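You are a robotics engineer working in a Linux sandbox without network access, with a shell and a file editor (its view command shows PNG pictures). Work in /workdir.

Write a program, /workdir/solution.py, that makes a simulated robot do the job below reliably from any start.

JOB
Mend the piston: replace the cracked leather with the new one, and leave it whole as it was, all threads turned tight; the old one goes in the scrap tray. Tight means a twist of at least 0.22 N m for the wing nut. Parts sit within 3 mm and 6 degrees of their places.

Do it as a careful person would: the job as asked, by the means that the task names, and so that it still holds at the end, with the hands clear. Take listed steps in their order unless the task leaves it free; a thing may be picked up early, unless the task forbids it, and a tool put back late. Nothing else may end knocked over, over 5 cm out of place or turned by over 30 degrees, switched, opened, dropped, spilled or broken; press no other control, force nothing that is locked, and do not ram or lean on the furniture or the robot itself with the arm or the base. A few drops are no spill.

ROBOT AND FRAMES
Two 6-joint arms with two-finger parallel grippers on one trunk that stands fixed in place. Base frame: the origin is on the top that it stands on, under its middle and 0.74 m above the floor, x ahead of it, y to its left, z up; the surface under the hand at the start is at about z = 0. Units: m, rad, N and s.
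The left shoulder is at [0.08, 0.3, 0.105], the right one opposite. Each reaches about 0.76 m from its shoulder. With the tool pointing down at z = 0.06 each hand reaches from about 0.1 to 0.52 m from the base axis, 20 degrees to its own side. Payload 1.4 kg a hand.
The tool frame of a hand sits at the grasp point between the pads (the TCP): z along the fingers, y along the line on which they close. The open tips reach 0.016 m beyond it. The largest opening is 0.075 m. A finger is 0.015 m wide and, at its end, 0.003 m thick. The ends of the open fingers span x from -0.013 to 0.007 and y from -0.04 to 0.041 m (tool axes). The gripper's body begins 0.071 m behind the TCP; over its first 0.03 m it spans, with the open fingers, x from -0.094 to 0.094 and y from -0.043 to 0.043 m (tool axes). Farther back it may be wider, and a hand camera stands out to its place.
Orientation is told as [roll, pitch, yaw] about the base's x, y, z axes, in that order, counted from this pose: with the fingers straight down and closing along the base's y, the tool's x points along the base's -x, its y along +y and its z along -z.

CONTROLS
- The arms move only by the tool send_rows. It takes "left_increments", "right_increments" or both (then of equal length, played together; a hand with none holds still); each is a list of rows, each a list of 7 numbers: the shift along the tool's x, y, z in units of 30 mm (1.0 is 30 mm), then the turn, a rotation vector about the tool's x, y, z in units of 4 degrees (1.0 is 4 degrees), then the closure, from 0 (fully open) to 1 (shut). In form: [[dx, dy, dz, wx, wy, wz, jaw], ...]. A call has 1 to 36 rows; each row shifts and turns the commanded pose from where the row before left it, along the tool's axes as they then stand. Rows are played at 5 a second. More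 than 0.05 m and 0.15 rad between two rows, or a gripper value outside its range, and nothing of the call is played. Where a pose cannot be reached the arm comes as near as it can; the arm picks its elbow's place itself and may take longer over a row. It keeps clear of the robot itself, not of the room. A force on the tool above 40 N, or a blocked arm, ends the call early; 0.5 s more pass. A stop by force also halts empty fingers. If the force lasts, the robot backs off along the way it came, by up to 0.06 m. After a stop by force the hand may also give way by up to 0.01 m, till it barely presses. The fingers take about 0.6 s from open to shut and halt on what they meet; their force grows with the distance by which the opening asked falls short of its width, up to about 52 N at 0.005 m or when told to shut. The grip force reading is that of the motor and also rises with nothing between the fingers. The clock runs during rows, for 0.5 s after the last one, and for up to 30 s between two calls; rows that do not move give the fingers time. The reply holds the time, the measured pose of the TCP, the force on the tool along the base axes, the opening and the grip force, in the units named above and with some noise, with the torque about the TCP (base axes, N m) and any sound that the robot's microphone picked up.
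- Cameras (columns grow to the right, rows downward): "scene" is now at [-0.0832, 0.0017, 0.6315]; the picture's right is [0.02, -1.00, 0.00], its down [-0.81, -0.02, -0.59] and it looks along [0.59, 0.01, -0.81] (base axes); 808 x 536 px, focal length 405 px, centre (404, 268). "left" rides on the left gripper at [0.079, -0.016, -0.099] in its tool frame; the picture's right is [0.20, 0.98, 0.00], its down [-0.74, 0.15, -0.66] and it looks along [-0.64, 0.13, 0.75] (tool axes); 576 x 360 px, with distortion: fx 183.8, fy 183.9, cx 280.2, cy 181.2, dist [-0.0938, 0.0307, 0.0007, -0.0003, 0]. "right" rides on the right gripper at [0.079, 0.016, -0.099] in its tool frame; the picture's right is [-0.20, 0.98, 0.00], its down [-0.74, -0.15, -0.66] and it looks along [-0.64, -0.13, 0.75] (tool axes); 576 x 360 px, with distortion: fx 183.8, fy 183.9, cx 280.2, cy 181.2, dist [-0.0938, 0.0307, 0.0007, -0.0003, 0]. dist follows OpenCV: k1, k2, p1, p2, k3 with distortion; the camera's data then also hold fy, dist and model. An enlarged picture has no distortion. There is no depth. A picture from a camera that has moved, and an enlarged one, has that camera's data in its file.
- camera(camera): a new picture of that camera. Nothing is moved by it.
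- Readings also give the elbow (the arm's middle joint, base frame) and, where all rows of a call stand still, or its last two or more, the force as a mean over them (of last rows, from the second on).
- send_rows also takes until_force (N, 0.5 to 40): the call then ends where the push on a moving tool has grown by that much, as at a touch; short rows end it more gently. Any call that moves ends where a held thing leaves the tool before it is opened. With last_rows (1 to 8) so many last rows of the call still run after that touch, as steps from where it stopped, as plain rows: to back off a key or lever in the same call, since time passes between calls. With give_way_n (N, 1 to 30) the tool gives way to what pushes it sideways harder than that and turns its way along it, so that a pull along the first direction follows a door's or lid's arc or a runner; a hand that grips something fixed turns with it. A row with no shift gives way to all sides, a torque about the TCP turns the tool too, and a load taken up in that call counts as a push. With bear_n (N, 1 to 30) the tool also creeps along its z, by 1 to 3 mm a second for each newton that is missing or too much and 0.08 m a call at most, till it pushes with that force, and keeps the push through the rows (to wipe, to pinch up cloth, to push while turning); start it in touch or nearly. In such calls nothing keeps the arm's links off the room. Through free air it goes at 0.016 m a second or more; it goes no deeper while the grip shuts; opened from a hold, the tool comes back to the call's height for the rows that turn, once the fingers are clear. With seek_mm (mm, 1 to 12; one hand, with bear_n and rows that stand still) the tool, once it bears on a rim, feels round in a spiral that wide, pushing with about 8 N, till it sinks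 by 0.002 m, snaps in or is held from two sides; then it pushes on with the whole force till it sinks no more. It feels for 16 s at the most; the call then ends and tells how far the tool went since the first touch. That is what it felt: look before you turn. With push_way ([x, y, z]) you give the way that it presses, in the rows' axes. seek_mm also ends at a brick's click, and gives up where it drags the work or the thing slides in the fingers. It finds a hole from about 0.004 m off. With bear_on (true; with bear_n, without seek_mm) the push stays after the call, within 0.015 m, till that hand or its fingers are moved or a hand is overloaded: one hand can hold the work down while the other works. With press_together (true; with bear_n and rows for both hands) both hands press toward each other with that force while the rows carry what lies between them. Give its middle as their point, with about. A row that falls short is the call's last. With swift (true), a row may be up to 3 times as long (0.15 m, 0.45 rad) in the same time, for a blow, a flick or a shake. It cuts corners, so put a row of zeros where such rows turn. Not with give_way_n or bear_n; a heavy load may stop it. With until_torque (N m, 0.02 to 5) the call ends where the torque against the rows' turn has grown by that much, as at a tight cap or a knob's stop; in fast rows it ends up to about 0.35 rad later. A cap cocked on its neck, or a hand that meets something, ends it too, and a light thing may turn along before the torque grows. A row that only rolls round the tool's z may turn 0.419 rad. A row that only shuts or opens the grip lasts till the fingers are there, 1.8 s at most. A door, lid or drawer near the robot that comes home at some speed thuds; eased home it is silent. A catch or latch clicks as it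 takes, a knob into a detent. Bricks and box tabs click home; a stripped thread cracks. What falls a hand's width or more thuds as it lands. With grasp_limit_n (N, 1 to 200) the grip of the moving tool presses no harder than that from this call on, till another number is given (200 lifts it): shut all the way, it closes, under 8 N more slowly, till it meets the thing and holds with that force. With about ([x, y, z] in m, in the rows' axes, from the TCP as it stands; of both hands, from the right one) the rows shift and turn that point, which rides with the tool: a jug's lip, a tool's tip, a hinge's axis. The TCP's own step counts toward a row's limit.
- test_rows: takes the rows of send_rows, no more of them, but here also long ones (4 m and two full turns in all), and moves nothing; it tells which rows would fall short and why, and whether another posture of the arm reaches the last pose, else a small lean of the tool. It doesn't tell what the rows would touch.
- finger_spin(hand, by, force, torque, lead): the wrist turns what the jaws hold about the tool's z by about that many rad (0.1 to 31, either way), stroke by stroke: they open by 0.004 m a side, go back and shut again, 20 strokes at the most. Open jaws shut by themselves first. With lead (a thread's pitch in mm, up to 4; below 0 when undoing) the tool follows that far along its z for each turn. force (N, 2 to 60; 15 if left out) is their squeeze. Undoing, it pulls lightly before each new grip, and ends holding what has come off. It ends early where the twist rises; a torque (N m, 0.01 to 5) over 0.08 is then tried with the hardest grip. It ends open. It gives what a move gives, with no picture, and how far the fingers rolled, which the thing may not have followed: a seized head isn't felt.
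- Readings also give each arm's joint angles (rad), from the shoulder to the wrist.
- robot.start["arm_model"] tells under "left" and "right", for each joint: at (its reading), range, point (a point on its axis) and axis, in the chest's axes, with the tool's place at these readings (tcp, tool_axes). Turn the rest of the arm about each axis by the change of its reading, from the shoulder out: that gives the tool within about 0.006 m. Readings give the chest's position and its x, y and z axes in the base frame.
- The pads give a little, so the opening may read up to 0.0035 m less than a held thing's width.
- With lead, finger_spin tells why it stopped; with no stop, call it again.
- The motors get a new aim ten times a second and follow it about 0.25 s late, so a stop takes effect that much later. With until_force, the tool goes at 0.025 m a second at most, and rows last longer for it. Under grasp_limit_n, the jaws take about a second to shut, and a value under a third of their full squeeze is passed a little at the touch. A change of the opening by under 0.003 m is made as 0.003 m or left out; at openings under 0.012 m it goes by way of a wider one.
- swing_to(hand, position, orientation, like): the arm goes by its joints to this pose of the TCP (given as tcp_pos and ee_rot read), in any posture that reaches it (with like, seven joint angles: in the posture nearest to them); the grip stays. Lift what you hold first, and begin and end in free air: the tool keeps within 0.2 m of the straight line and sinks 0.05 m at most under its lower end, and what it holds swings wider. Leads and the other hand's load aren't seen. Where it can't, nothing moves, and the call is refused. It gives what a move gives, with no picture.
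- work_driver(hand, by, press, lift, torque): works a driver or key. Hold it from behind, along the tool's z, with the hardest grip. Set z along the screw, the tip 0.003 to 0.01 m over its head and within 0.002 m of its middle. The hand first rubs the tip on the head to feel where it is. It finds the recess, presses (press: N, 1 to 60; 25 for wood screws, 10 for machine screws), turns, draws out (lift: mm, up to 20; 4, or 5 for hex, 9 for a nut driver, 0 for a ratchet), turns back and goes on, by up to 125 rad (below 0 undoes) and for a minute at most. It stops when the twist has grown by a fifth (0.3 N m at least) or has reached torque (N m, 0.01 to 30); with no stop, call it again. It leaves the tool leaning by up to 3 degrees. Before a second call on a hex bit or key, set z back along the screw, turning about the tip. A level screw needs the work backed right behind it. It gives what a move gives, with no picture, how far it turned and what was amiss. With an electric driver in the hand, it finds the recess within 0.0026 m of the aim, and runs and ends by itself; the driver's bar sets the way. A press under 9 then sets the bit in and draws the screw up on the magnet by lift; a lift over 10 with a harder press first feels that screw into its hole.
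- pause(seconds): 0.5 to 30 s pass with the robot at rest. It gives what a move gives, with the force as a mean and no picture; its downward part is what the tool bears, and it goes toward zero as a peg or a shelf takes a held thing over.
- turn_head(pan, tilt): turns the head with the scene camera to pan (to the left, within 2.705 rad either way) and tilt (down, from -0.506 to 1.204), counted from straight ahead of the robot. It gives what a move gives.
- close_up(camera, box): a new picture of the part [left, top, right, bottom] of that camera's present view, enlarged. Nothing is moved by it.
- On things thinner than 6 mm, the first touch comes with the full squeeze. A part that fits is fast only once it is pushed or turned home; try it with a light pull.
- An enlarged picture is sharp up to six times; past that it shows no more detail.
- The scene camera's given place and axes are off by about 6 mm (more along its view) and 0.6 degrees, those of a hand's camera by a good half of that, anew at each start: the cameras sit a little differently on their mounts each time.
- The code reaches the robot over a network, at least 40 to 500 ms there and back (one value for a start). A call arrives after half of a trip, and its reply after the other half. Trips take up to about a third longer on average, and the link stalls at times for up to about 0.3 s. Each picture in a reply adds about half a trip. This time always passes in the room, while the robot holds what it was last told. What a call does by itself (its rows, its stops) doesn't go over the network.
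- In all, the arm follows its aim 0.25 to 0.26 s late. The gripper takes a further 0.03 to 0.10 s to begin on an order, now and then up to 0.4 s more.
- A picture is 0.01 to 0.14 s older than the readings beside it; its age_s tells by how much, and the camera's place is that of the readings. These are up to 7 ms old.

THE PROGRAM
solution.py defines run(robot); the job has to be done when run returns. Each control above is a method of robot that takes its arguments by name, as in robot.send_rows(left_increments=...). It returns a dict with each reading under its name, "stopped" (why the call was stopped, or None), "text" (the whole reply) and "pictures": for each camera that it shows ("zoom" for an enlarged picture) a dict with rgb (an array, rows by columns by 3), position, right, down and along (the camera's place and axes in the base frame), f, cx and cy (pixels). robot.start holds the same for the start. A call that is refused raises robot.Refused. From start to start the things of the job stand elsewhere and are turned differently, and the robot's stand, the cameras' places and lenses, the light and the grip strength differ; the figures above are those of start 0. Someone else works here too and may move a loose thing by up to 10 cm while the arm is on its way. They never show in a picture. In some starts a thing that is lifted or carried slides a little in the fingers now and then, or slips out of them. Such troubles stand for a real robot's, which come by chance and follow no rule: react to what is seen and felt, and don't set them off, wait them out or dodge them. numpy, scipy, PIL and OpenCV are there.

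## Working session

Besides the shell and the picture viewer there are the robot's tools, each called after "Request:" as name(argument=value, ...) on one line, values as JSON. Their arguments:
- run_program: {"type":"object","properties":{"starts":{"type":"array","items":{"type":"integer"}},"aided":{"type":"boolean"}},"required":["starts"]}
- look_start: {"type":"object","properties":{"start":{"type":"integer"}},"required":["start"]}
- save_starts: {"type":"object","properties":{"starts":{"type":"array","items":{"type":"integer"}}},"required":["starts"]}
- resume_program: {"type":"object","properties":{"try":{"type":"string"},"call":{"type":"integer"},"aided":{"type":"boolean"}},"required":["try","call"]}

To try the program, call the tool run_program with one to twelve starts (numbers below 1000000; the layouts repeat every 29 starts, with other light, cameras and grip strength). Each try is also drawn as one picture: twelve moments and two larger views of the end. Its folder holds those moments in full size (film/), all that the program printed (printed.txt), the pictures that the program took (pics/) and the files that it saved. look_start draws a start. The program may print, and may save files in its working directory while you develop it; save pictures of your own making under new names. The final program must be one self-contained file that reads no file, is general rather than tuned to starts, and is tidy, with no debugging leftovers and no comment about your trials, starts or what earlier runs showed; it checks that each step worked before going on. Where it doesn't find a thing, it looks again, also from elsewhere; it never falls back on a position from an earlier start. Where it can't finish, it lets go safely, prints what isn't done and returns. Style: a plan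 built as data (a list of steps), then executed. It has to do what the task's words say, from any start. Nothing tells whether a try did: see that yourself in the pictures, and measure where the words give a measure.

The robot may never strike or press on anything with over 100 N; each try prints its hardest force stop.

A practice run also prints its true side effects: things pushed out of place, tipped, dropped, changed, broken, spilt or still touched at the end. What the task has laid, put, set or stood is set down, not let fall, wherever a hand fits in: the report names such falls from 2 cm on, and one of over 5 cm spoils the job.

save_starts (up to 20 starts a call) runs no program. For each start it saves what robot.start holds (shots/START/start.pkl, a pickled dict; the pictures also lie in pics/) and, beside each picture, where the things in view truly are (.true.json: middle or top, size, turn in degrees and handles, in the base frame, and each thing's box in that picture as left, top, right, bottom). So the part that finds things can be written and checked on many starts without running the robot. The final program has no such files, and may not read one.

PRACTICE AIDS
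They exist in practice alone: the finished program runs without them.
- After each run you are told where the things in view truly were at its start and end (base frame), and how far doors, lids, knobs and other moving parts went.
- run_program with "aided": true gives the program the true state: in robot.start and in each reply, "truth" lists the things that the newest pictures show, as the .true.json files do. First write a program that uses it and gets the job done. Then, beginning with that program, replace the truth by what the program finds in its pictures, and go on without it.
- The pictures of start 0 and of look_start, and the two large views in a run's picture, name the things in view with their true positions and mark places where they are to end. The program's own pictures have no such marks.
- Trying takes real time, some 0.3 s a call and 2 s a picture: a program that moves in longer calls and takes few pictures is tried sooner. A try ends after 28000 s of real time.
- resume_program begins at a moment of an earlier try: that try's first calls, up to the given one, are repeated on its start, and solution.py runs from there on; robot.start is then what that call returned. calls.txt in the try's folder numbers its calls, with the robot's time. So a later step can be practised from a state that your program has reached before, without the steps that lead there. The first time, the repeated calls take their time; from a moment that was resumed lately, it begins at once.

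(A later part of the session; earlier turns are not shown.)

```bash
cd /workdir/dev && cat c6_job.py
```

```text
# ---------------------------------------------------------------- the job

class Job(Bench):
    """The steps. Each sets out from what is known at the time, so it can be tried again after a mishap."""
    STROKE = 90 * DEG       # the nut is turned from this roll of the hand to the opposite one
    TIGHT = 0.36            # N m on the nut, beyond what the running wrist shows

    def __init__(self, robot):
        super().__init__(robot)
        self.main = self.helper = None
        self.joined = True      # the cracked leather still clings to the seat
        self.sightings = []     # where the rod appears at various rolls of the hand

    # ---- getting ready

    def survey(self):
        for pose in scan(self.head.whole, LEAFLET.shape, LEAFLET.stances, (0.45, 0), (0.15, 0.42), 0.06)[:1]:
            self.places[LEAFLET] = grounded(self.head.whole, pose, Pose(R=pose.R))
        rod = Pose(self.find(self.piston).p)
        _, plate = locate(self.head.zoom(rod(VISE.points), 0.03), VISE.shape, [rod @ stance for stance in VISE.stances], 0.004, 0, 0.001)
        self.rod = Pose(rod.p, swing(plate.axis, Z) @ plate.R)
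        self.main, self.helper = sorted(self.arms, key=lambda arm: apart(arm.base, self.rod.p))
        for arm in self.arms:
            self.retire(arm)
            self.calibrate(arm)
        self.place_of(TRAY)
        self.place_of(NEW)

    def calibrate(self, arm):
        """Find where the hand camera really sits, from its view of the open fingers."""
        share, pose = locate(arm.zoom(arm.pose(FINGERS.points), 0.012), FINGERS.shape, [arm.pose], 0.012, 0.012, tilt=0.001)
        if share > FINGERS.sure:
            arm.mount_error = arm.mount_error + arm.pose.R.T @ (arm.pose(TIP) - pose(TIP))

    # ---- parts and the table

    def see_held(self, arm, view=None):
        """Measure how the part sits in the fingers; a leather that is gripped across is out of shape there."""
        if arm.part is OLD or arm.part is NEW and arm.gap > 0.008:
            return
        guess = arm.pose @ arm.held
        view = view or arm.zoom(guess(arm.part.points), 0.01)
        share, pose = locate(view, arm.part.shape, [guess], 0.008, 0.008)
        if arm.part is PAIR:
            bare = locate(view, SEAT.shape, [guess.raised(SEAT.seat - PAIR.seat)], 0.008, 0.008)
            if bare[0] > max(share + 0.12, SEAT.sure):
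                (share, pose), arm.part, self.joined = bare, SEAT, False
                self.hints[OLD] = self.hints[SEAT] = self.hints[PAIR]
        if share < arm.part.sure:
            raise Trouble(f"the {arm.part.name} is not seen in the hand")
        arm.held = arm.pose.inverse() @ pose

    def seize(self, arm, part, pose, grip):
        arm.shut(grip)
        held = arm.pose.inverse() @ pose
        if part.shape.round:
            held.R = swing(np.sign(held.axis[2]) * Z, held.axis) @ (np.eye(3) if held.axis[2] > 0 else TOOL_DOWN)
        arm.part, arm.held = part, held
        self.places.pop(part, None)
        self.hints[part] = pose.p

    def pick_up(self, arm, part, grip, least=Bench.SCANT):
        """Take a part off the table; tells whether the arm has a way to."""
        pose, heading = self.place_of(part), None
        spins = [spun(turn) for turn in range(-24, 25, 12)] if part is NUT else [Pose()]
        for hover, reach in ((0.04, 0.03), (0.008, 0.012)):
            way, _ = self.best_grip(arm, part, pose, grip, heading, least)
            if way is None:
                return False
            grip, heading = way
            if arm.opening != grip.opening or arm.gap < grip.opening - 0.004:
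                arm.open(grip.opening)
            goal = gripping(part.handle(pose), grip, heading)
            self.travel(arm, goal.shifted(Z * (pose(part.points)[:, 2].max() + hover - goal(TIP)[2])))
            pose = self.confirm(arm, part, reach, part.stances if reach > 0.02 else spins)
        for _ in range(3):
            arm.move(gripping(part.handle(pose), grip, heading), free=True)
            pose = self.confirm(arm, part, 0.006)
            if norm(gripping(part.handle(pose), grip, heading)(TIP) - arm.pose(TIP)) < 0.002:
                break
        self.seize(arm, part, pose, grip)
        arm.move(arm.pose.shifted(Z * 0.035))
        self.see_held(arm)
        return True

    def set_down(self, arm, goal, opening=None):
        """Lower the held part till it rests on something, let go and see where it is."""
        part, heights = arm.part, []
        for height in np.arange(0.018, -0.035, -0.003):
            arm.move(goal.shifted(Z * height))
            heights.append(arm.pose.p[2])
            if len(heights) > 2 and heights[-3] - heights[-1] < 0.0025:
                break
        arm.relax()
        pose = self.places[part] = arm.pose @ arm.held
        arm.open(opening)
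        arm.move(arm.pose.shifted(Z * (np.ptp(pose(part.points)[:, 2]) + 0.025)), step=0.01)
        with suppress(Trouble):
            self.confirm(arm, part, 0.015)
        self.place_of(part)

    def park(self, arm, taker):
        goal = self.free_spot(arm, taker)
        spot = arm.part.base(goal @ arm.held)
        self.travel(arm, goal.shifted(Z * 0.035))
        with suppress(Trouble):
            self.see_held(arm)
        self.set_down(arm, min(arm.resting(spot), key=lambda pose: norm(pose.R - goal.R)))

    def rescue(self, part, taker):
        """Move a part that lies badly to a free spot, and turn it upright as far as one move can."""
        if upright(self.places[part]):
            grips = [replace(part.grip, tilt=tilt * DEG) for tilt in (20, 0, 40, -20, -45)]
        else:
            grips = [replace(part.fallen_grip, tilt=tilt * DEG) for tilt in (40, -55, -40, 20, -20, 1, -1)]
        near = taker if taker is self.main or part is OLD else taker.other
        for arm, least in ((near, self.SCANT), (near.other, self.SCANT), (self.main, -0.002)):
            for grip in grips:
                if arm.part is None and self.pick_up(arm, part, grip, least):
                    return self.park(arm, taker)
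        raise Trouble(f"the {part.name} is out of reach")

    def fetch(self, arm, part):
        """Get a part into this hand, from wherever it is."""
        for _ in range(8):
            if arm.part is part and (part is OLD or arm.held.axis[2] < -0.7):
                return
            if arm.other.part is part:
                self.park(arm.other, arm)
            elif arm.part:
                self.park(arm, self.main)
            elif self.on_rod(part):
                self.lift_off(part)
            elif not ((upright(self.place_of(part)) or part is OLD) and self.pick_up(arm, part, part.grip)):
                self.rescue(part, arm)
        raise Trouble(f"the {part.name} cannot be got into the hand")

    # ---- parts and the rod

    def see_rod(self, reach=0.006, tilt=2 * DEG, view=None):
        view = view or self.main.zoom(self.rod(self.piston.points), reach)
        share, rod = locate(view, self.piston.shape, [self.rod], reach, reach, tilt)
        if share < self.piston.sure:
            raise Trouble("the piston is not where it was expected")
        self.rod = rod

    def see_both(self, tilt=0.3 * DEG, reach=0.006):
        """Measure the held part and the rod in one picture; gives the part's foot in the rod's frame."""
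        arm = self.main
        view = arm.zoom(np.vstack([self.rod(self.piston.points), (arm.pose @ arm.held)(arm.part.points)]), 0.006)
        self.see_held(arm, view)
        view.covers = [(arm.part.shape, arm.pose @ arm.held)]
        self.see_rod(reach, tilt, view)
        return self.foot()

    def foot(self):
        return self.rod.inverse()(self.main.pose(self.main.held.p))

    def see_on_rod(self, part, heights, stances=(Pose(),)):
        """Measure the rod, and a part on it at one of the heights, in one picture; gives the part's pose."""
        def guesses():
            return [self.rod.raised(height) @ stance for height in heights for stance in stances]

        below = piston_with(*[other for other in self.stack if other is not part])
        view = self.main.zoom(np.vstack([self.rod(below.points)] + [guess(part.points) for guess in guesses()]), 0.01)
        self.see_rod(0.012, 1 * DEG, view)
        share, pose = locate(view, part.shape, guesses(), 0.004, 0.003 * part.shape.round, 3 * DEG)
        if share < part.sure:
            self.stack, self.hints[part] = [other for other in self.stack if other is not part], self.rod.p
            raise Trouble(f"the {part.name} is not seen on the rod")
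        view.covers = [(part.shape, pose)]
        share, rod = refine([view], below.shape, self.rod, 0.5 * DEG)
        if share > below.sure:
            self.rod = rod
        return pose

    def height_of(self, pose):
        return float(self.rod.inverse()(pose.p)[2])

    def over_rod(self, heading=None):
        """Bring the empty hand over the rod and measure it."""
        arm = self.main
        heading = arm.bearing(self.rod.p) if heading is None else heading
        top = ROD_TOP + (0.045 if NUT in self.stack else 0.025)
        self.travel(arm, arm.within_reach(gripping(self.rod.raised(top), COLLAR.grip, heading)))
        self.see_rod(0.03 if not self.sightings else 0.012, 5 * DEG)

    def on_rod(self, part):
        """Whether the part is on the rod; one that was lost near it is looked for there."""
        if part not in self.stack and part not in self.places and apart(self.hints[part], self.rod.p) < 0.06 and not self.main.part:
            with suppress(Trouble):
                self.over_rod()
                self.see_on_rod(part, THREAD if part is NUT else [part.seat], part.stances)
                self.stack.append(part)
        return part in self.stack

    def heading_at_rod(self, part, poses):
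        """A heading for sliding the part along the rod."""
        arm = self.main
        heading, _ = self.choose(arm, headings(arm.bearing(self.rod.p), 75), lambda heading: [
            poses(self.rod.raised(height), heading) for height in (part.seat, ROD_TOP + 0.005)], part.grip.opening, self.obstacles(self.piston))
        if heading is None:
            raise Trouble("the rod is out of reach")
        return heading

    def lift_off(self, part):
        """Take the uppermost part off the rod."""
        arm, grip = self.main, part.grip
        if part is NUT:
            return self.unscrew()
        heading = self.heading_at_rod(part, lambda pose, heading: gripping(pose, grip, heading))
        arm.open(grip.opening)
        self.over_rod(heading)
        clear = gripping(self.rod.raised(ROD_TOP + 0.005), grip, heading)
        for lift in (0.006, 0, 0):
            arm.move(gripping(self.rod.raised(part.seat + lift), grip, heading), step=0.01, free=True)
            self.see_rod()
            if norm(gripping(self.rod.raised(part.seat), grip, heading)(TIP) - arm.pose(TIP)) < 0.0015:
                break
        self.seize(arm, part, self.rod.raised(part.seat), grip)
        self.stack.remove(part)
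        arm.move(clear, arm.within_reach(clear.shifted(self.rod.axis * 0.02)))
        self.see_held(arm)

    def align(self, heading):
        """Bring the held part's hole just over the rod's tip."""
        arm = self.main
        self.travel(arm, arm.within_reach(arm.placing(self.rod.raised(ROD_TOP + 0.03), heading)))
        self.see_both(3 * DEG, 0.012)
        for _ in range(5):
            arm.move(arm.placing(self.rod.raised(ROD_TOP + 0.004), heading), free=True)
            if norm(self.see_both()[:2]) < 0.0009:
                break

    def feel(self, goal, radius):
        """Bear on the rod's tip and feel round in a spiral."""
        across = [rotation(self.rod.axis * k * 36 * DEG) @ self.rod.R[:, 0] * radius * min(1, k / 14) for k in range(1, 21)]
        self.main.move(*[goal.shifted(offset) for offset in across], goal)

    def enter(self, heading):
        """Get the rod's tip into the held part's hole."""
        arm = self.main

        def sinks(depth):
            arm.move(arm.placing(self.rod.raised(ROD_TOP - depth), heading), step=0.002)
            return self.foot()[2] < ROD_TOP - depth + 0.004

        for radius in (0, 0.0015, 0.003, 0.0045, 0.006):
            if radius:
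                self.feel(arm.placing(self.rod.raised(ROD_TOP - 0.008), heading), radius)
            if sinks(0.009) and sinks(0.016):
                return
        raise Trouble(f"the {arm.part.name} did not go onto the rod")

    def fit(self, part):
        """Put a part on the rod and slide it down to its place."""
        arm = self.main
        if self.on_rod(part):
            return
        self.fetch(arm, part)
        heading = self.heading_at_rod(part, arm.placing)
        self.hints[part] = self.rod.p
        self.align(heading)
        self.enter(heading)
        height = self.see_both(0.5 * DEG)[2]
        for stage in np.linspace(height, part.seat - 0.003, int((height - part.seat) / 0.03) + 2)[1:]:
            arm.move(arm.placing(self.rod.raised(stage), heading))
            height = self.see_both(1 * DEG)[2]
            if height > max(stage, part.seat) + 0.006:
                raise Trouble(f"the {part.name} is stuck on the rod")
        arm.relax()
        arm.open()
        self.back_off(arm)
        self.stack.append(part)
        self.over_rod(heading)
        if abs(self.height_of(self.see_on_rod(part, [part.seat])) - part.seat) > 0.004:
            raise Trouble(f"the {part.name} does not sit at its place")

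    # ---- the wing nut

    def wrench(self, roll, foot):
        """The pose of the upright hand around the nut, at a roll from the arm's own direction."""
        rolls = np.array([seen for seen, _ in self.sightings])
        tips = np.array([rod([0, 0, ROD_TOP]) for _, rod in self.sightings])
        terms = np.c_[rolls * 0 + 1, np.cos(rolls), np.sin(rolls)]
        tip = [1, np.cos(roll), np.sin(roll)] @ np.linalg.solve(terms.T @ terms + np.diag([0, 0.01, 0.01]), terms.T @ tips)
        axis = self.sightings[0][1].axis
        return self.main.within_reach(Pose(tip + axis * (foot + 0.012 - ROD_TOP), hand_axes(self.main.bearing(tips[0]) + roll, 0, axis)))

    def roll(self, start, end, foot, lead=0.0):
        rolls = np.linspace(start, end, int(abs(end - start) / 0.135) + 2)[1:]
        self.main.move(*[self.wrench(roll, foot + lead * (roll - start) / (2 * np.pi)) for roll in rolls], step=0.01, free=not lead)

    def surround_nut(self, foot, last):
        """Lower the open hand around the nut, and learn where the rod appears as the hand rolls; gives the nut's foot."""
        arm = self.main
        arm.open(arm.OPEN)
        self.over_rod()
        self.sightings, roll = [(0.0, self.rod)], 0.0
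        arm.move(self.wrench(roll, foot), free=True)
        for goal in (0.0, -last, last):
            self.roll(roll, goal, foot)
            foot = self.height_of(self.see_on_rod(NUT, THREAD, NUT.stances))
            self.sightings, roll = (self.sightings if goal else []) + [(goal, self.rod)], goal
        return foot

    def grasp_nut(self, here, start, foot):
        """Roll the open hand to the start of a stroke and grip the nut along its wings; gives roll and foot."""
        arm = self.main
        self.roll(here, start, foot)
        nut = self.see_on_rod(NUT, [foot], NUT.stances)
        self.sightings.append((start, self.rod))
        middle = np.sign(start) * 16 * DEG
        roll = middle + wrap(np.arctan2(nut.R[1, 0], nut.R[0, 0]) - arm.bearing(self.rod.p) - middle, np.pi)
        foot = self.height_of(nut)
        self.roll(start, roll, foot)
        arm.shut(NUT.grip)
        return roll, foot

    def comes_free(self):
        """Pull lightly on the gripped nut; gives its pose if it comes."""
        arm = self.main
        with suppress(Stopped):
            arm.move(arm.within_reach(arm.pose.shifted(self.rod.axis * 0.012)), step=0.003)
        along = Pose(R=self.rod.R.T @ arm.pose.R @ TOOL_DOWN)
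        along.R = swing(along.axis, Z) @ along.R
        nut = self.see_on_rod(NUT, ROD_TOP + np.array([-1, 5, 11]) * MM, [along @ spun(turn) for turn in range(-24, 25, 12)])
        return nut if self.height_of(nut) > ROD_TOP + 0.0015 else None

    def unscrew(self):
        arm, here = self.main, -self.STROKE
        foot = self.surround_nut(NUT.seat, here)
        for _ in range(24):
            roll, foot = self.grasp_nut(here, -self.STROKE, foot)
            here = self.STROKE
            self.roll(roll, here, foot, PITCH)
            nut = self.comes_free() if foot > ROD_TOP - 0.0035 else None
            if nut:
                self.stack.remove(NUT)
                arm.part, arm.held, self.hints[NUT] = NUT, arm.pose.inverse() @ nut, nut.p
                return self.back_off(arm)
            arm.open()
        raise Trouble("the wing nut does not come off")

    def start_nut(self):
        """Set the nut on the rod's tip and turn it till the thread holds it."""
        arm = self.main
        if self.on_rod(NUT):
            return
        self.fetch(arm, NUT)
        self.hints[NUT] = self.rod.p
        turns = arm.bearing(self.rod.p) + np.linspace(45, -45, 13) * DEG
        self.align(turns[0])
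        goal = arm.placing(self.rod.raised(ROD_TOP - 0.004), turns[0])
        arm.move(goal, step=0.002)
        self.feel(goal, 0.0035)
        for third in np.split(turns[1:], 3):
            self.see_both()
            arm.move(*[arm.placing(self.rod.raised(ROD_TOP - 0.003), heading) for heading in third])
        if self.comes_free():
            raise Trouble("the wing nut did not take the thread")
        arm.open(arm.OPEN)
        self.stack.append(NUT)
        self.back_off(arm)

    def tighten(self):
        """Run the nut down stroke by stroke, feeling the twist, till it is tight."""
        arm, here = self.main, self.STROKE
        self.start_nut()
        foot = self.surround_nut(ROD_TOP - 0.001, here)
        running = [0.08]
        for stroke in range(30):
            if stroke == 4 and foot > ROD_TOP - 0.0022:
                self.unscrew()
                raise Trouble("the wing nut does not run down the thread")
            here, foot = self.grasp_nut(here, self.STROKE, foot)
            twist = 0.0
            while here > -self.STROKE + 1e-6 and twist < self.TIGHT:
                step = (2 if twist > 0.15 else 8 if foot < NUT.seat + 0.004 else 60) * DEG
                goal = max(here - step, -self.STROKE)
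                self.roll(here, goal, foot, PITCH)
                here, foot = goal, foot + PITCH * (goal - here) / (2 * np.pi)
                twist = arm.torque @ self.rod.axis - np.median(running)
                if step > 10 * DEG:
                    running.append(arm.torque @ self.rod.axis)
            arm.open()
            if twist >= self.TIGHT:
                self.back_off(arm)
                self.over_rod()
                if abs(self.height_of(self.see_on_rod(NUT, [foot], NUT.stances)) - NUT.seat) > 0.004:
                    raise Trouble("the wing nut is tight before it is down")
                return
        raise Trouble("the wing nut does not get tight")

    # ---- the cracked leather

    def meeting(self):
        """Where the seat is held out, lying level, and each hand's heading there."""
        holder, helper = self.main, self.helper

        def holding(heading):
            return [holder.placing(frame, heading)]

        def taking(heading):
            return [gripping(OLD.flipped(frame).raised(back), OLD.grip, heading) for back in (0, 0.07)]

        best = self.SCANT, None
        for place in sorted((spot + Z * z for spot in grid((0.28, 0), (0.08, 0.12), 0.04) for z in (0.14, 0.18, 0.22, 0.26)),
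                            key=lambda place: place[2] + apart(place, np.array([0.28, 0, 0]))):
            frame = Pose(place, swing(Z, Y * holder.outward))
            hold, room = self.choose(holder, np.array([0, 45, 90]) * DEG * holder.outward, holding, holder.gap, floor=0.01)
            if room > best[0]:
                take, more = self.choose(helper, np.array([0, 45, 90]) * DEG * helper.outward, taking, helper.OPEN, floor=0.01)
                if min(room, more) > best[0]:
                    best = min(room, more), (frame, hold, take)
            if best[0] == self.AMPLE:
                break
        if best[1] is None:
            raise Trouble("no room for both hands to meet")
        return best[1]

    def strip(self):
        """Lift the seat off with the cracked leather, and pull that off it with the other hand."""
        holder, helper = self.main, self.helper
        if self.joined:
            self.fetch(holder, PAIR)
        if not self.joined:
            return
        frame, hold, take = self.meeting()
        self.travel(holder, holder.placing(frame, hold))
        self.see_held(holder)
        pose = holder.pose @ holder.held

        def facing(back):
            return gripping(OLD.flipped(pose).raised(back), OLD.grip, take)

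        helper.open(OLD.grip.opening)
        self.go(helper, facing(0.07))
        try:
            for back, reach in ((0.022, 0.035), (0, 0.008), (0, 0.005)):
                pose = self.see(helper, PAIR, pose, reach)
                helper.move(facing(back), free=True)
            for squeeze in (0, 0.003, 0):
                self.seize(helper, OLD, pose, replace(PULL, shut=PULL.shut - squeeze))
                span = holder.pose.p - helper.pose.p
                for back in np.arange(0.005, 0.03, 0.003):
                    with suppress(Stopped):
                        helper.move(facing(back), step=0.002)
                    if (holder.pose.p - helper.pose.p - span) @ pose.axis > 0.0085:
                        break
                with suppress(Trouble):
                    helper.shut(OLD.grip)
                with suppress(Stopped):
                    helper.move(facing(0.035), step=0.003)
                self.see_held(holder)
                if not self.joined:
                    self.hints[OLD] = pose.p
                    return
                helper.open()
                pose = self.see(helper, PAIR, pose, 0.008)
                helper.move(facing(0))
            raise Trouble("the cracked leather does not come off the seat")
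        finally:
            helper.move(facing(0.07), step=0.01)

    def scrap(self):
        """Lay the cracked leather in the tray."""
        def in_tray():
            return (abs(self.place_of(TRAY).inverse()(self.place_of(OLD).p)[:2]) < TRAY_INSIDE - 0.01).all()

        if all(arm.part is not OLD for arm in self.arms) and in_tray():
            return
        arm = min(self.arms, key=lambda each: apart(each.base, self.place_of(TRAY).p))
        self.fetch(arm, OLD)
        for hover, reach in ((0.09, 0.035), (0.045, 0.012)):
            tray = self.places[TRAY]
            across = np.arctan2(tray.R[1, 1], tray.R[0, 1])
            heading, _ = self.choose(arm, sorted(headings(arm.bearing(tray.p), 90), key=lambda way: abs(np.sin(way - across))),
                                     lambda heading: [arm.placing(Pose(tray.p + Z * lift), heading) for lift in (TRAY_FLOOR, hover)], 0.064,
                                     self.obstacles(TRAY))
            if heading is None:
                raise Trouble("the scrap tray is out of reach")
            self.travel(arm, arm.placing(Pose(tray.p + Z * hover), heading))
            tray = self.confirm(arm, TRAY, reach, [spun(turn) for turn in (-8, 0, 8)])
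        self.set_down(arm, arm.placing(Pose(tray.p + Z * TRAY_FLOOR), heading), 0.064)
        with suppress(Trouble):
            self.confirm(arm, TRAY, 0.02)
        if not in_tray():
            raise Trouble("the cracked leather is not in the tray")

    # ---- the rest

    def set_aside(self, part):
        if self.main.part is part or self.on_rod(part):
            self.fetch(self.main, part)
            self.park(self.main, self.main)
        self.place_of(part)

    def back_off(self, arm):
        """Rise straight out of whatever the hand is in."""
        tip = arm.pose(TIP)
        at_rod = self.rod is not None and apart(tip, self.rod([0, 0, tip[2]])) < 0.045
        rise = (ROD_TOP + 0.028 + (arm.part.grip.tips if arm.part else 0) if at_rod else 0.05) - tip[2]
        if rise > 0.003:
            arm.move(arm.within_reach(arm.pose.shifted((self.rod.axis if at_rod else Z) * rise)), step=0.008)

    def recover(self):
        """After a mishap, note what has left the hands and bring them into free air."""
        for arm in self.arms:
            if arm.part:
                with suppress(Stopped):
                    arm.play([arm.command] * 3)
            if not arm.part and arm.gap < arm.opening - 0.004:
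                arm.open()
            self.back_off(arm)

    def withdraw(self):
        """Set down what the hands still hold, and take them aside."""
        for arm in self.arms:
            if arm.part:
                self.park(arm, arm)
            self.retire(arm)


PLAN = [
    ("find the things", Job.survey),
    ("unscrew the wing nut and set it aside", Job.set_aside, NUT),
    ("set the collar aside", Job.set_aside, COLLAR),
    ("set the valve weight aside", Job.set_aside, WEIGHT),
    ("set the valve disc aside", Job.set_aside, DISC),
    ("pull the cracked leather off the valve seat", Job.strip),
    ("set the valve seat aside", Job.set_aside, SEAT),
    ("put the cracked leather in the scrap tray", Job.scrap),
    ("fit the new leather", Job.fit, NEW),
    ("fit the valve seat", Job.fit, SEAT),
    ("fit the valve disc", Job.fit, DISC),
    ("fit the valve weight", Job.fit, WEIGHT),
    ("fit the collar", Job.fit, COLLAR),
    ("start the wing nut on its thread", Job.start_nut),
    ("turn the wing nut tight", Job.tighten),
    ("take the hands clear", Job.withdraw),
]
ATTEMPTS = 6


def run(robot):
    job = Job(robot)
    for index, (words, action, *arguments) in enumerate(PLAN):
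        for _ in range(ATTEMPTS):
            try:
                action(job, *arguments)
                break
            except (Trouble, robot.Refused) as trouble:
                print(f"While trying to {words}: {trouble}.")
                with suppress(Trouble, robot.Refused):
                    job.recover()
        else:
            with suppress(Trouble, robot.Refused):
                job.withdraw()
            print("Not done: " + "; ".join(step[0] for step in PLAN[index:]) + ".")
            return
    print("The piston is mended.")
```

```bash
cd /workdir/dev && cat c2_vision.py
```

```text
# ---------------------------------------------------------------- seeing

class Shape:
    """Edge model, in mm: turned profiles (radius, height), a pair of flat wings, free lines."""
    CELL = 0.1
    WING = 2.0

    def __init__(self, profiles=(), wing=None, lines=(), step=1.2):
        self.profiles = [np.array(p, float) for p in profiles]
        self.round = wing is None and not lines
        self.step = step
        self.solid = self._raster(self.profiles)
        self.wing = None if wing is None else self._raster([np.array(wing, float)])
        lines = list(lines)
        if wing is not None:
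            lines += [[(side * r, face * self.WING, z) for r, z in wing] for side in (-1, 1) for face in (-1, 1)]
        edges = [self._line(a, b) for line in lines for a, b in zip(line, line[1:])]
        edges += [self._circle(r, z) for p in self.profiles for r, z in p if r > 0]
        self.fixed = np.vstack(edges)

    def _raster(self, polygons):
        cells = np.zeros((1800, 320), np.uint8)
        for polygon in polygons:
            cv2.fillPoly(cells, [np.round((polygon + [0, 1]) / self.CELL).astype(np.int32)], 1)
        return cv2.erode(cells, np.ones((5, 5), np.uint8)) > 0

    def _line(self, a, b):
        a, b = np.array(a, float), np.array(b, float)
        n = max(2, int(norm(b - a) / self.step))
        return np.c_[a + np.outer((np.arange(n) + 0.5) / n, b - a), np.tile(unit(b - a), (n, 1))]

    def _circle(self, r, z):
        t = np.linspace(0, 2 * np.pi, max(30, int(2 * np.pi * r / self.step)), endpoint=False)
        return np.c_[r * np.cos(t), r * np.sin(t), z + 0 * t, -np.sin(t), np.cos(t), 0 * t]

    def _outlines(self, eye):
        distance, bearing = np.hypot(*eye[:2]), np.arctan2(eye[1], eye[0])
        for profile in self.profiles:
            for (r0, z0), (r1, z1) in zip(profile, profile[1:]):
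                if z1 - z0 > 1.5:
                    cosine = (r0 + (r1 - r0) / (z1 - z0) * (eye[2] - z0)) / max(distance, 1e-6)
                    if abs(cosine) < 1:
                        for t in (bearing + np.arccos(cosine), bearing - np.arccos(cosine)):
                            yield self._line((r0 * np.cos(t), r0 * np.sin(t), z0), (r1 * np.cos(t), r1 * np.sin(t), z1))

    def _radius(self, x, y):
        return np.hypot(x, y)

    def _inside(self, cells, r, z):
        return cells[np.clip(((z + 1) / self.CELL).astype(int), 0, cells.shape[0] - 1),
                     np.clip((r / self.CELL).astype(int), 0, cells.shape[1] - 1)]

    def hides(self, points, eye):
        """Which of the points (m, own frame) lie behind this shape, as seen from eye."""
        reach = np.r_[np.arange(0.5, 8, 0.5), np.arange(8, 90, 1.5)]
        x, y, z = np.moveaxis(points[:, None] / MM + unit(eye - points)[:, None] * reach[:, None], 2, 0)
        hit = self._inside(self.solid, self._radius(x, y), z)
        if self.wing is not None:
            hit |= (abs(y) < self.WING - 0.2) & self._inside(self.wing, abs(x), z)
        return hit.any(1)

    def edges(self, eye):
        """Points (m) and directions of the edges that show from eye."""
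        edges = np.vstack([self.fixed, *self._outlines(eye / MM)])
        edges = edges[~self.hides(edges[:, :3] * MM, eye)]
        return edges[:, :3] * MM, edges[:, 3:]


class Basin(Shape):
    """A profile that runs round a rectangle instead of an axis; core is half its length and width."""

    def __init__(self, profile, core, step):
        self.core = np.array(core)
        super().__init__([profile], step=step)
        self.round = False

    def _circle(self, r, z):
        corners = [(*(self.core * signs + r * np.array([np.cos(t), np.sin(t)])), z)
                   for k, signs in enumerate([(1, 1), (-1, 1), (-1, -1), (1, -1)]) for t in np.linspace(k, k + 1, 4) * np.pi / 2]
        return np.vstack([self._line(a, b) for a, b in zip(corners, corners[1:] + corners[:1])])

    def _outlines(self, eye):
        return []

    def _radius(self, x, y):
        return np.hypot(np.maximum(abs(x) - self.core[0], 0), np.maximum(abs(y) - self.core[1], 0))


class View:
    """A picture with its camera; the camera's z looks along, x is right and y is down."""

    def __init__(self, picture, shift=0.0):
        axes = np.array([picture["right"], picture["down"], picture["along"]], float).T
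        self.camera = Pose(np.array(picture["position"]) + shift, Rotation.from_matrix(axes).as_matrix())
        self.f, self.centre = picture["f"], np.array([picture["cx"], picture["cy"]]) - 0.5
        self.dist = picture.get("dist", (0, 0))
        self.rgb = np.asarray(picture["rgb"])
        self.size = np.array(self.rgb.shape[1::-1])
        self.image = cv2.GaussianBlur(self.rgb.astype(np.float32), (0, 0), 0.8)
        self.covers = []
        self._directions = None

    def project(self, points):
        v = self.camera.inverse()(points)
        flat = v[..., :2] / np.maximum(v[..., 2:], 1e-3)
        r2 = np.minimum((flat ** 2).sum(-1, keepdims=True), 6)
        return self.centre + self.f * flat * (1 + self.dist[0] * r2 + self.dist[1] * r2 ** 2)

    def shows(self, pixels, margin=4):
        return ((pixels > margin) & (pixels < self.size - 1 - margin)).all(-1)

    def sample(self, pixels):
        pixels = pixels.astype(np.float32)
        return cv2.remap(self.image, pixels[..., 0], pixels[..., 1], cv2.INTER_LINEAR, borderMode=cv2.BORDER_REPLICATE)

    def warmth(self, points):
        """How much redder the picture is at these points than on the whole."""
        here, whole = [np.median(colours.reshape(-1, 3), 0) + 4 for colours in (self.sample(self.project(points)[None]), self.image[::8, ::8])]
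        return float(np.log(here[0] / here[2] * whole[2] / whole[0]))

    def directions(self):
        """Per pixel, the direction of the edge there as a doubled angle, weighted by its clearness."""
        if self._directions is None:
            image = cv2.GaussianBlur(np.sqrt(self.image + 4), (0, 0), 0.7)
            gx, gy = cv2.Sobel(image, cv2.CV_32F, 1, 0) / 8, cv2.Sobel(image, cv2.CV_32F, 0, 1) / 8
            xx, yy, xy = (gx * gx).sum(2), (gy * gy).sum(2), (gx * gy).sum(2)
            total = xx + yy + 0.12 ** 2
            self._directions = cv2.GaussianBlur(np.dstack([(xx - yy) / total, 2 * xy / total]), (0, 0), 1.5)
        return self._directions

    def outline(self, shape, pose):
        """The shape's edges that show here: their points in space, pixels and pixel normals."""
        points, tangents = shape.edges(pose.inverse()(self.camera.p))
        points, tangents = pose(points), tangents @ pose.R.T
        pixels = self.project(points)
        keep = self.shows(pixels)
        for cover, at in self.covers:
            keep &= ~cover.hides(at.inverse()(points), at.inverse()(self.camera.p))
        points, pixels = points[keep], pixels[keep]
        along = unit(self.project(points + tangents[keep] * 1e-4) - pixels)
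        return points, pixels, np.c_[-along[:, 1], along[:, 0]]

    def match(self, pixels, normals, reach):
        """How far along each normal the nearest edge of the picture lies, and how clear it is."""
        steps = np.arange(-np.ceil(2 * reach) - 1, np.ceil(2 * reach) + 1.1, 0.5)
        line = pixels[:, None] + normals[:, None] * steps[:, None]
        across = np.c_[normals[:, 1], -normals[:, 0]][:, None]
        colours = sum(self.sample(line + across * k) for k in (-2, 0, 2)) / 3
        slope = np.linalg.norm(colours[:, 2:] - colours[:, :-2], axis=2)
        a, b, c = slope[:, :-2], slope[:, 1:-1], slope[:, 2:]
        strength = np.where((b >= c) & (b > a), b, 0) / (2 * np.sqrt(colours[:, 2:-2].mean(2) + 4))
        best = (strength / (strength + 0.3) * np.exp(-0.5 * (steps[2:-2] / reach) ** 2)).argmax(1)
        pick = np.arange(len(best)), best
        fine = np.clip(0.5 * (a - c)[pick] / np.minimum((a - 2 * b + c)[pick], -1e-6), -0.5, 0.5)
        return steps[2:-2][best] + 0.5 * fine, np.clip((strength[pick] - 0.08) / 0.2, 0, 1)


def search(view, shape, guesses, reach, depths=(0,)):
    """Slide each guess over the picture by up to reach; gives (score, pose), best first."""
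    field, found = view.directions(), []
    for guess in guesses:
        points, _, normals = view.outline(shape, guess)
        if len(points) < max(20, len(shape.fixed) / 10):
            continue
        sight = points.mean(0) - view.camera.p
        doubled = np.c_[normals[:, 0] ** 2 - normals[:, 1] ** 2, 2 * normals[:, 0] * normals[:, 1]]
        for depth in depths:
            back = unit(sight) * depth
            scale = (sight + back) @ view.camera.axis / view.f
            span = int(min(reach / scale, 300)) + 1
            pixels = np.round(view.project(points + back)).astype(int)
            low, high = pixels.min(0), pixels.max(0) + 1
            template = np.zeros((*(high - low)[::-1], 2), np.float32)
            np.add.at(template, tuple((pixels - low).T[::-1]), doubled)
            move = np.array([[1, 0, span - low[0]], [0, 1, span - low[1]]], np.float32)
            window = cv2.warpAffine(field, move, tuple(int(v) for v in high - low + 2 * span), flags=cv2.INTER_NEAREST)
            _, score, _, where = cv2.minMaxLoc(cv2.matchTemplate(window, template, cv2.TM_CCORR))
            slide = view.camera.R[:, :2] @ (np.array(where) - span) * scale
            found.append((score / len(points), guess.shifted(back + slide)))
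    return sorted(found, key=lambda entry: -entry[0])


def refine(views, shape, pose, tilt=10 * DEG, reaches=(5, 3, 2, 1.5, 1.2)):
    """Fit the shape's edges to those of the pictures; gives the share that agrees, and the pose.

    tilt tells how far the axis is expected to differ from that of the given pose."""
    first, share = pose, 0.0
    for reach in reaches:
        outlines = [(view, *view.outline(shape, pose)) for view in views]
        outlines = [entry for entry in outlines if len(entry[1])]
        if sum(len(entry[1]) for entry in outlines) < 20:
            return 0.0, pose
        middle = np.vstack([entry[1] for entry in outlines]).mean(0)
        rows = []
        for view, points, pixels, normals in outlines:
            shift = np.stack([((view.project(points + e * 1e-5) - pixels) * normals).sum(1) for e in np.eye(3)], 1) / 1e-5
            rows.append(np.c_[shift, np.cross(points - middle, shift) @ pose.R, np.c_[view.match(pixels, normals, reach)]])
        rows = np.vstack(rows)
        jacobian, miss, clear = rows[:, :6], rows[:, 6], rows[:, 7]
        stiff = np.array([1e4, 1e4, 1e4, 10 / tilt ** 2, 10 / tilt ** 2, 1e12 if shape.round else 100])
        pull = stiff * np.r_[0, 0, 0, rotvec(pose.R.T @ first.R)[:2], 0]
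        change = np.zeros(6)
        for _ in range(5):
            weighted = jacobian.T * clear / (1 + ((miss - jacobian @ change) / (reach / 2)) ** 2)
            change = np.linalg.solve(weighted @ jacobian + np.diag(stiff), weighted @ miss + pull)
        pose = pose.turned(rotation(pose.R @ change[3:]), middle).shifted(change[:3])
        share = float((clear * (abs(miss - jacobian @ change) < 1)).mean())
    return share, pose


def distinct(found, count, least):
    """The first poses of a search that differ from one another."""
    kept = []
    for _, pose in found:
        if len(kept) < count and all(norm(pose.p - other.p) + 0.03 * norm(pose.R - other.R) > least for other in kept):
            kept.append(pose)
    return kept


def locate(view, shape, guesses, reach, depth, tilt=10 * DEG):
    """Find the shape within reach (across the view) and depth (along it) of one of the guesses."""
    def depths(span):
        return np.linspace(-span, span, 2 * int(np.ceil(span / 0.005)) + 1)

    def best_of(found):
        poses = [pose for _, pose in found[:2]] + distinct(found, 4, 0.004)[1:]
        return max([refine([view], shape, pose, tilt) for pose in poses], key=lambda fit: fit[0], default=(0.0, guesses[0]))

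    found = search(view, shape, guesses, reach, depths(depth))
    if reach > 0.015:
        found = search(view, shape, distinct(found, 5, reach / 3), reach / 2, depths(depth / 2))
    share, pose = best_of(found)
    if len(guesses) > 1 and not shape.round:
        pose = pose.turned(swing(pose.axis, max((guess.axis for guess in guesses), key=pose.axis.dot)), pose.p)
        return best_of(search(view, shape, [pose @ spun(turn) for turn in range(-9, 10, 2)], 0.003, depths(0.003)))
    return share, pose


def grid(middle, reach, spacing):
    """Points on the table, as far from the middle as reach tells for x and y."""
    xs, ys = [np.linspace(m - r, m + r, int(np.ceil(2 * r / spacing - 1e-6)) + 1) for m, r in zip(middle, reach)]
    return np.array([(x, y, 0) for x in xs for y in ys])


def grounded(view, pose, stance):
    """The pose, moved along the line of sight till it has the stance on the table."""
    eye = view.camera.p
    return Pose(eye + (pose.p - eye) * (eye[2] - stance.p[2]) / (eye[2] - pose.p[2]), stance.R)


def scan(view, shape, stances, middle, reach, spacing):
    """Where the shape may stand on the table around a point; gives poses, the likeliest first."""
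    places = grid(middle, reach, spacing)
    places = places[view.shows(view.project(places))]
    rough = [(score, grounded(view, pose, stance)) for stance in stances
             for score, pose in search(view, shape, [stance.shifted(place) for place in places], 0.6 * spacing)]
    kept = distinct(sorted(rough, key=lambda entry: -entry[0]), 16, 0.012)
    fits = [refine([view], shape, pose, 4 * DEG) for _, pose in search(view, shape, kept, 0.008)[:8]]
    return [pose for share, pose in sorted(fits, key=lambda fit: -fit[0]) if share > 0.4]


class Camera:
    """One of the robot's cameras; shift tells how far it sits from where it is said to be."""

    def __init__(self, robot, name):
        self.robot, self.name = robot, name
        self.whole = View(robot.start["pictures"][name])
        self.shift = np.zeros(3)

    def zoom(self, points, margin):
        """An enlarged picture that holds these points, with a margin (m) around them."""
        whole = self.whole
        pad = margin * whole.f / np.linalg.norm(points - whole.camera.p, axis=1).min()
        pixels = whole.project(points)
        low, high = np.clip([pixels.min(0) - pad, pixels.max(0) + pad], 0, whole.size)
        half = whole.size / 2 * np.clip(((high - low) / whole.size).max(), 1 / 6, 0.9)
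        middle = np.clip((low + high) / 2, half, whole.size - half)
        box = [int(round(v)) for v in (*(middle - half), *(middle + half))]
        return View(self.robot.close_up(camera=self.name, box=box)["pictures"]["zoom"], self.shift)
```

```bash
cd /workdir/dev && cat fake.py dbg2.py b.sh lg.sh; nproc
```

```text
# offline stand-in: kinematics + crude contacts, perfect vision
import sys,os,pickle,json,glob,time
os.makedirs('/tmp/fk%d'%os.getpid(),exist_ok=True); os.chdir('/tmp/fk%d'%os.getpid())
exec(''.join(open(f).read() for f in sorted(glob.glob('/workdir/dev/c[1-9]_*.py'))))
np.set_printoptions(precision=1,suppress=True,linewidth=200)
class Robot:
    class Refused(Exception): pass
    def __init__(s,n,seed=0,events=''):
        s.start=pickle.load(open(f'/workdir/shots/{n}/start.pkl','rb')); T={t['name']:t for t in json.load(open(f'/workdir/shots/{n}/pics/000_scene.true.json'))['things']}
        tp=lambda k,d=0: Pose([*T[k]['centre'][:2],0],rotation(Z*(T[k]['yaw']+d)*DEG))
        s.rod=Pose(tp('wing nut').p); s.w={NEW:tp('new leather'),TRAY:tp('scrap tray'),LEAFLET:tp('piston leaflet',90)@Pose([-.0965,0,0])}
        for p in (OLD,SEAT,DISC,WEIGHT,COLLAR): s.w[p]=s.rod.raised(p.seat)
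        s.w[NUT]=tp('wing nut').raised(.142); s.turn=0.; s.engaged=True; s.joined=True
        s.k={d:Arm(s,d,{}) for d in ('left','right')}; s.hold={'left':None,'right':None}; s.t=0; s.calls=0; s.pics=0; s.rng=np.random.default_rng(seed); s.events=events; s.tz=0; s.minroom=(1,''); s.note=[]; s.carried=0
        for a in s.k.values(): a.q=a.joints.copy(); a.qc=a.q.copy(); a.cl=0
    def onrod(s,p): return apart(s.w[p].p,s.rod.p)<.006 and s.w[p].p[2]<.152
    def held(s,d,tool):
        h=s.hold[d]
        if not h: return
        p,rel=h; new=tool@rel
        if p is NUT and s.engaged:
            old=s.w[NUT]; dy=wrap(np.arctan2(new.R[1,0],new.R[0,0])-np.arctan2(old.R[1,0],old.R[0,0])); s.turn+=dy
            z=.142+s.turn*PITCH/2/np.pi; s.w[NUT]=Pose(s.rod([0,0,z]),rotation(Z*dy)@old.R); s.tz=(.07 if dy<0 else -.1)+max(0,.25-s.turn*1.1)*(dy<=0)
            if z>.152: s.engaged=False; s.hold[d]=(p,tool.inverse()@s.w[NUT])
            return
        if p is NUT and apart(new.p,s.rod.p)<.002 and new.p[2]<.151: s.engaged=True; s.turn=.009/PITCH*2*np.pi; s.w[NUT]=Pose(s.rod([0,0,.151]),swing(new.axis,Z)@new.R); return
        if p is OLD and s.joined and norm(new.p-s.w[SEAT].raised(-.003).p)>.005: s.joined=False
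        s.w[p]=new
        if p is SEAT and s.joined and not any(x and x[0] is OLD for x in s.hold.values()): s.w[OLD]=new.raised(-.003)
    def fall(s,p):
        f=s.w[p]
        if p is NUT and s.engaged: return
        if apart(f.p,s.rod.p)<.004 and f.p[2]<.153: z=p.seat; s.w[p]=s.rod.raised(z); drop=f.p[2]-z
        else:
            low=f(p.points)[:,2].min()-(.003 if p is SEAT and s.joined else 0); drop=low; q=f.p.copy(); up=np.sign(f.axis[2])
            if low>.02:
                while True:
                    q=f.p+s.rng.normal(size=3)*.05
                    if apart(q,s.rod.p)>.1 and .12<q[0]<.4 and all(apart(q,o.p)>.06 for k,o in s.w.items() if k is not p) and all(apart(q,a.base)>.13 for a in s.k.values()): break
                if 'f' in s.events: up=s.rng.choice([1,-1])
                elif p is not OLD: up=1
            s.w[p]=Pose([*q[:2],(0 if up>0 else p.height)+(.003 if p is SEAT and s.joined and up>0 else 0)],swing(f.axis,Z*up+1e-6)@f.R)
        if p is SEAT and s.joined: s.w[OLD]=s.w[p].raised(-.003)
        if drop>.01: s.note.append('fall %s %.0f'%(p.name,drop*1e3))
    def send_rows(s,left_increments=None,right_increments=None,**o):
        d='left' if left_increments else 'right'; a=s.k[d]; s.calls+=1; s.t+=.7; stop=None
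        rows=left_increments or right_increments; assert len(rows)<=36
        for r in rows:
            r=np.array(r); assert norm(r[:3])*.03<=.05 and norm(r[3:6])*4*DEG<=.15 and 0<=r[6]<=1; s.t+=.2
            a.command=a.command@Pose(r[:3]*.03,rotation(r[3:6]*4*DEG)); a.qc=a.solve(a.command,a.qc)
            assert a.slack(a.qc)>-1e-3,'limit'
            h=s.hold[d]; a.part=h and h[0]; sag=a.sag(a.qc); a.part=None
            a.q=np.clip(a.q,a.qc-sag-a.FRICTION,a.qc-sag+a.FRICTION); tool=a.forward(a.q)[0]
            if h:
                f=tool@h[1]; low=f(h[0].points)[:,2].min()-(h[0].seat if apart(f.p,s.rod.p)<.006 else 0)
                if low<0 and not(h[0] is NUT and s.engaged): tool=tool.shifted(-Z*low)
            a.pose=tool; s.held(d,tool)
            for p in (NEW,TRAY,SEAT,DISC,WEIGHT,COLLAR,NUT):
                if 'm' in s.events and s.w[p].p[2]<.01 and not (h and h[0] is p) and .1<norm(tool.p-s.w[p].p)<.15 and s.rng.random()<.015 and not(p is TRAY and apart(s.w[OLD].p,s.w[p].p)<.07):
                    q=s.w[p].p+rotation(Z*s.rng.random()*7)@X*s.rng.uniform(.05,.1); r_=.07*(p is TRAY)
                    if apart(q,s.rod.p)>.1+r_ and .1<q[0]<.42 and all(apart(q,o.p)>.06+r_+.07*(k is TRAY) for k,o in s.w.items() if k is not p) and all(apart(q,a.base)>.12+r_ for a in s.k.values()) and s.w[LEAFLET].inverse()(q)[0]<-.04-r_: s.w[p]=Pose(q,s.w[p].R); s.note.append('moved '+p.name)
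            if h and 's' in s.events and not(h[0] is NUT and s.engaged) and s.rng.random()<.003 and not (h[0] is OLD and s.joined):
                s.hold[d]=None; s.fall(h[0]); a.gap=(1-a.cl)*.075; stop='the held thing left the tool'; a.command=tool; a.qc=a.q.copy(); s.note.append('slip '+h[0].name); break
            if r[6]!=a.cl:
                gap=(1-r[6])*.075
                if r[6]>a.cl and not h:
                    tip=tool(TIP); a.gap=gap
                    for p in (NUT,COLLAR,WEIGHT,DISC,SEAT,NEW,OLD):
                        l=s.w[p].inverse()(tip); wall=p in(NEW,OLD) and abs(np.hypot(*l[:2])-.0265)<.006
                        if (np.hypot(*l[:2])<.012 or wall) and -.005<l[2]<p.height+.003 and not(p is SEAT and (l[2]<.01 and s.joined)):
                            s.hold[d]=(p,tool.inverse()@s.w[p]); a.gap=max(gap,.0036 if wall else p.grip.width if p is not NEW else .05); break
                elif r[6]<a.cl:
                    a.gap=gap; s.hold[d]=None
                    if h and not(h[0] is OLD and s.joined) and not any(x and x[0] is h[0] for x in s.hold.values()): s.fall(h[0])
                a.cl=r[6]
            own=np.vstack(a.bulk(a.q,a.gap)[:2])
            for name,ob in (('leaflet',LEAFLET.bulk_at(s.w[LEAFLET])),)+((('piston',piston_with(*[p for p in (OLD,NEW,SEAT,DISC,WEIGHT,COLLAR,NUT) if s.onrod(p)]).bulk_at(s.rod)),) if apart(tool(TIP),s.rod.p)>.04 else ()):
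                s.minroom=min(s.minroom,(round(float(((cdist(own[:,:3],ob[:,:3])-ob[:,3]).min(1)-own[:,3]).min()),3),name,s.step))
        return s.reply(stop)
    def reply(s,stop=None):
        R={'stopped':stop,'text':'','t':s.t}
        for d,a in s.k.items():
            q=np.zeros(7); q[a.JOINTS]=a.q
            R.update({d+'_tcp_pos':a.pose.p,d+'_ee_rot':Rotation.from_matrix(a.pose.R@TOOL_DOWN).as_euler('xyz'),d+'_joint angles':q,d+'_wrist_torque':[0,0,s.tz],d+'_finger_gap':a.gap})
        return R
    def swing_to(s,hand,position,orientation,like):
        a=s.k[hand]; a.command=Pose(position,Rotation.from_euler('xyz',orientation).as_matrix()@TOOL_DOWN); return s.reply()
    def truth(s,shape):
        if shape is FINGERS.shape: return []
        if shape is VISE.shape: return [s.rod]
        if shape is PAIR.shape: return [s.w[OLD]] if s.joined else []
        for t,p in s.w.items():
            if shape is t.shape or shape is getattr(t,'gripped',0): return [] if t is SEAT and s.joined else [p]
        return [s.rod]
def zoom(self,points,margin):
    R.pics+=1; v=View.__new__(View); v.__dict__.update(self.whole.__dict__); v.covers=[]; return v
Camera.zoom=zoom
def locate(view,shape,guesses,reach,depth,tilt=0):
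    for p in R.truth(shape):
        for g in guesses:
            if norm(p.p-g.p)<1.3*reach+.002 and angle(p.axis,g.axis)<.5 and view.shows(view.project(p.p+p.axis*.01*(1+9*(p is R.rod)))):
                if shape.round: return .8,Pose(p.p,swing(g.axis,p.axis)@g.R)
                return .8,(p if p.R[:,0]@g.R[:,0]>=0 else p@Pose(R=rotation(Z*np.pi)))
    return .1,guesses[0]
def refine(views,shape,pose,tilt=0): return .8,pose
def scan(view,shape,stances,middle,reach,spacing):
    return [p for p in R.truth(shape) if (abs(p.p[:2]-np.array(middle)[:2])<np.array(reach)+.03).all() and view.shows(view.project(p.p)) and min(angle(p.axis,s.axis) for s in stances)<.5]
def mk(w,f):
    def g(*a):
        R.step=w; return f(*a)
    return g
PLAN=[(w,mk(w,f),*a) for w,f,*a in PLAN]
if __name__=='__main__':
  for n in eval(sys.argv[1]):
    R=Robot(n%29,n,sys.argv[2] if len(sys.argv)>2 else ''); t0=time.time(); out=[]
    import builtins
    def print(*a): out.append(' '.join(map(str,a)).replace('While trying to ','')[:150])
    run(R)
    ok=all(R.onrod(p) and abs(R.w[p].p[2]-p.seat)<.002 and R.w[p].axis[2]>0 for p in (NEW,SEAT,DISC,WEIGHT,COLLAR,NUT)) and apart(R.w[OLD].p,R.w[TRAY].p)<.02
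    builtins.print(n,'OK' if ok else 'FAIL','t %.0f calls %d pics %d cpu %.0f'%(R.t,R.calls,R.pics,time.time()-t0),R.minroom,R.note,out[:-1] if ok else out[-7:],flush=True)


# ======== development only
import builtins, pickle, time, traceback, functools
np.set_printoptions(precision=1,suppress=True,linewidth=200)
_log=open('log.txt','w'); SHOTS={}; _n=[0]; _t0=time.time(); _d=[0]; _last={}; _views=[]
def log(*a): builtins.print(' '*_d[0],*a,file=_log,flush=True)
def print(*a): builtins.print(*a); log('!!!',*a)
def fmt(v):
    if isinstance(v,Arm): return v.side
    if isinstance(v,Thing): return v.name
    if isinstance(v,Pose): return 'P%s'%(v.p*1e3).round().astype(int)
    if isinstance(v,np.ndarray): return str((v*1e3).round(1))
    if isinstance(v,float): return '%.4g'%v
    if isinstance(v,tuple): return '('+','.join(fmt(x) for x in v)+')'
    if isinstance(v,(int,bool,type(None))): return str(v)
    return '.'
def trace(cls,names,ret=False):
    for name in names.split():
        def make(f,name):
            @functools.wraps(f)
            def g(self,*a,**k):
                log('>',name,*[fmt(x) for x in a],'t=%.0f/%.0f'%(_last.get('t',0),time.time()-_t0)); _d[0]+=1
                try: r=f(self,*a,**k)
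                finally: _d[0]-=1
                if ret: log('<',name,fmt(r))
                return r
            return g
        setattr(cls,name,make(getattr(cls,name),name))
trace(Job,'survey pick_up set_down park rescue enter lift_off align feel fit surround_nut unscrew start_nut tighten strip scrap set_aside recover withdraw go')
trace(Job,'find grasp_nut comes_free free_spot meeting',True)
PLAN=[(w,getattr(Job,f.__name__),*a) for w,f,*a in PLAN]
_read=Arm.read
def read(self,reply):
    _read(self,reply); _last.update(reply); self.reply=reply
    extra=[l for l in reply['text'].split('\n') if not l.startswith(('t:','left_','right_','chest','head','left joints','right joints','stops so far'))]
    if extra and any(extra) and self.side=='left': log('   TEXT',*[e[:200] for e in extra])
Arm.read=read
_follow=Arm.follow
def follow(self,path,free=False):
    _follow(self,path,free); g=self.forward(path[-1])[0]
    log('  mv',self.side[0],len(path),fmt(g),'err',(self.pose(TIP)-g(TIP))*1e3,'%.1f'%(norm(rotvec(g.R.T@self.pose.R))/DEG),'F',np.array(self.reply[self.side+'_contact_force']),'Tz %.2f'%self.torque[2],'gap %.1f'%(self.gap*1e3),'sl %.2f'%min(self.slack(j) for j in path[::3]),*(['B',(self.bias*1e3).round().astype(int),(self.friction*1e3).round().astype(int)] if free else []))
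Arm.follow=follow
_shut=Arm.shut
def shut(self,grip):
    try: _shut(self,grip)
    finally: log('  shut gap %.1f'%(self.gap*1e3),self.reply[self.side+'_gripper_force'])
Arm.shut=shut
_zoom=Camera.zoom
def zoom(self,points,margin):
    v=_zoom(self,points,margin); v.name='%03d'%_n[0]; _n[0]+=1; v.fits=[]
    cv2.imwrite(v.name+'.jpg',v.rgb[...,::-1],[1,93])
    SHOTS[v.name]=dict(position=v.camera.p,right=v.camera.R[:,0],down=v.camera.R[:,1],along=v.camera.R[:,2],f=v.f,cx=v.centre[0]+.5,cy=v.centre[1]+.5,dist=list(v.dist),fits=[])
    return v
Camera.zoom=zoom
def shape_name(s):
    for t in (OLD,NEW,SEAT,PAIR,DISC,WEIGHT,COLLAR,NUT,TRAY,FINGERS,VISE):
        if s is t.shape or s is getattr(t,'gripped',0): return t.name.split()[-1] if t not in (OLD,NEW,PAIR) else {OLD:'old',NEW:'new',PAIR:'pair'}[t]
    return 'rod%d'%len(s.profiles)
_locate=locate
def locate(view,shape,guesses,reach,depth,tilt=10*DEG):
    q,p=_locate(view,shape,guesses,reach,depth,tilt); g=guesses[0]; h=.152 if shape_name(shape)[:3]=='rod' else 0
    d=g.raised(h).inverse()@p.raised(h)
    log('  see',view.name,shape_name(shape),'%.2f'%q,'at',p([0,0,h])*1e3,'d',d.p*1e3,'ax',d.axis[:2]/DEG)
    SHOTS[view.name]['fits'].append((shape_name(shape),q,p.p,p.R,view.outline(shape,p)[1].astype(np.float16))); return q,p
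_sb=Job.see_both
def see_both(self,*a):
    r=_sb(self,*a); log('  FOOT',r*1e3); return r
Job.see_both=see_both
_run=run
def run(robot):
    try: _run(robot)
    except Exception: log(traceback.format_exc()); raise
    finally: pickle.dump(SHOTS,open('shots.pkl','wb')); log('END t=%.0f/%.0f'%(_last.get('t',0),time.time()-_t0),'pictures',_n[0])
#!/bin/bash
cd /workdir/dev; cat c[1-9]_*.py "$@" > ../solution.py; python3 -m py_compile ../solution.py
#!/bin/bash
# lg.sh run from to [exclude]
sed -n "/$2/,/$3/p" /workdir/runs/*$1/log.txt | cut -c1-200 | sed 's/^ *//;s/ B \[.*//;s/ sl .*//;s/ Tz [^ ]*//;s/  */ /g;s/\[ /[/g;s/While trying to //;s/ t=.*//' | grep -v "${4:-ZZZ}"
2
```

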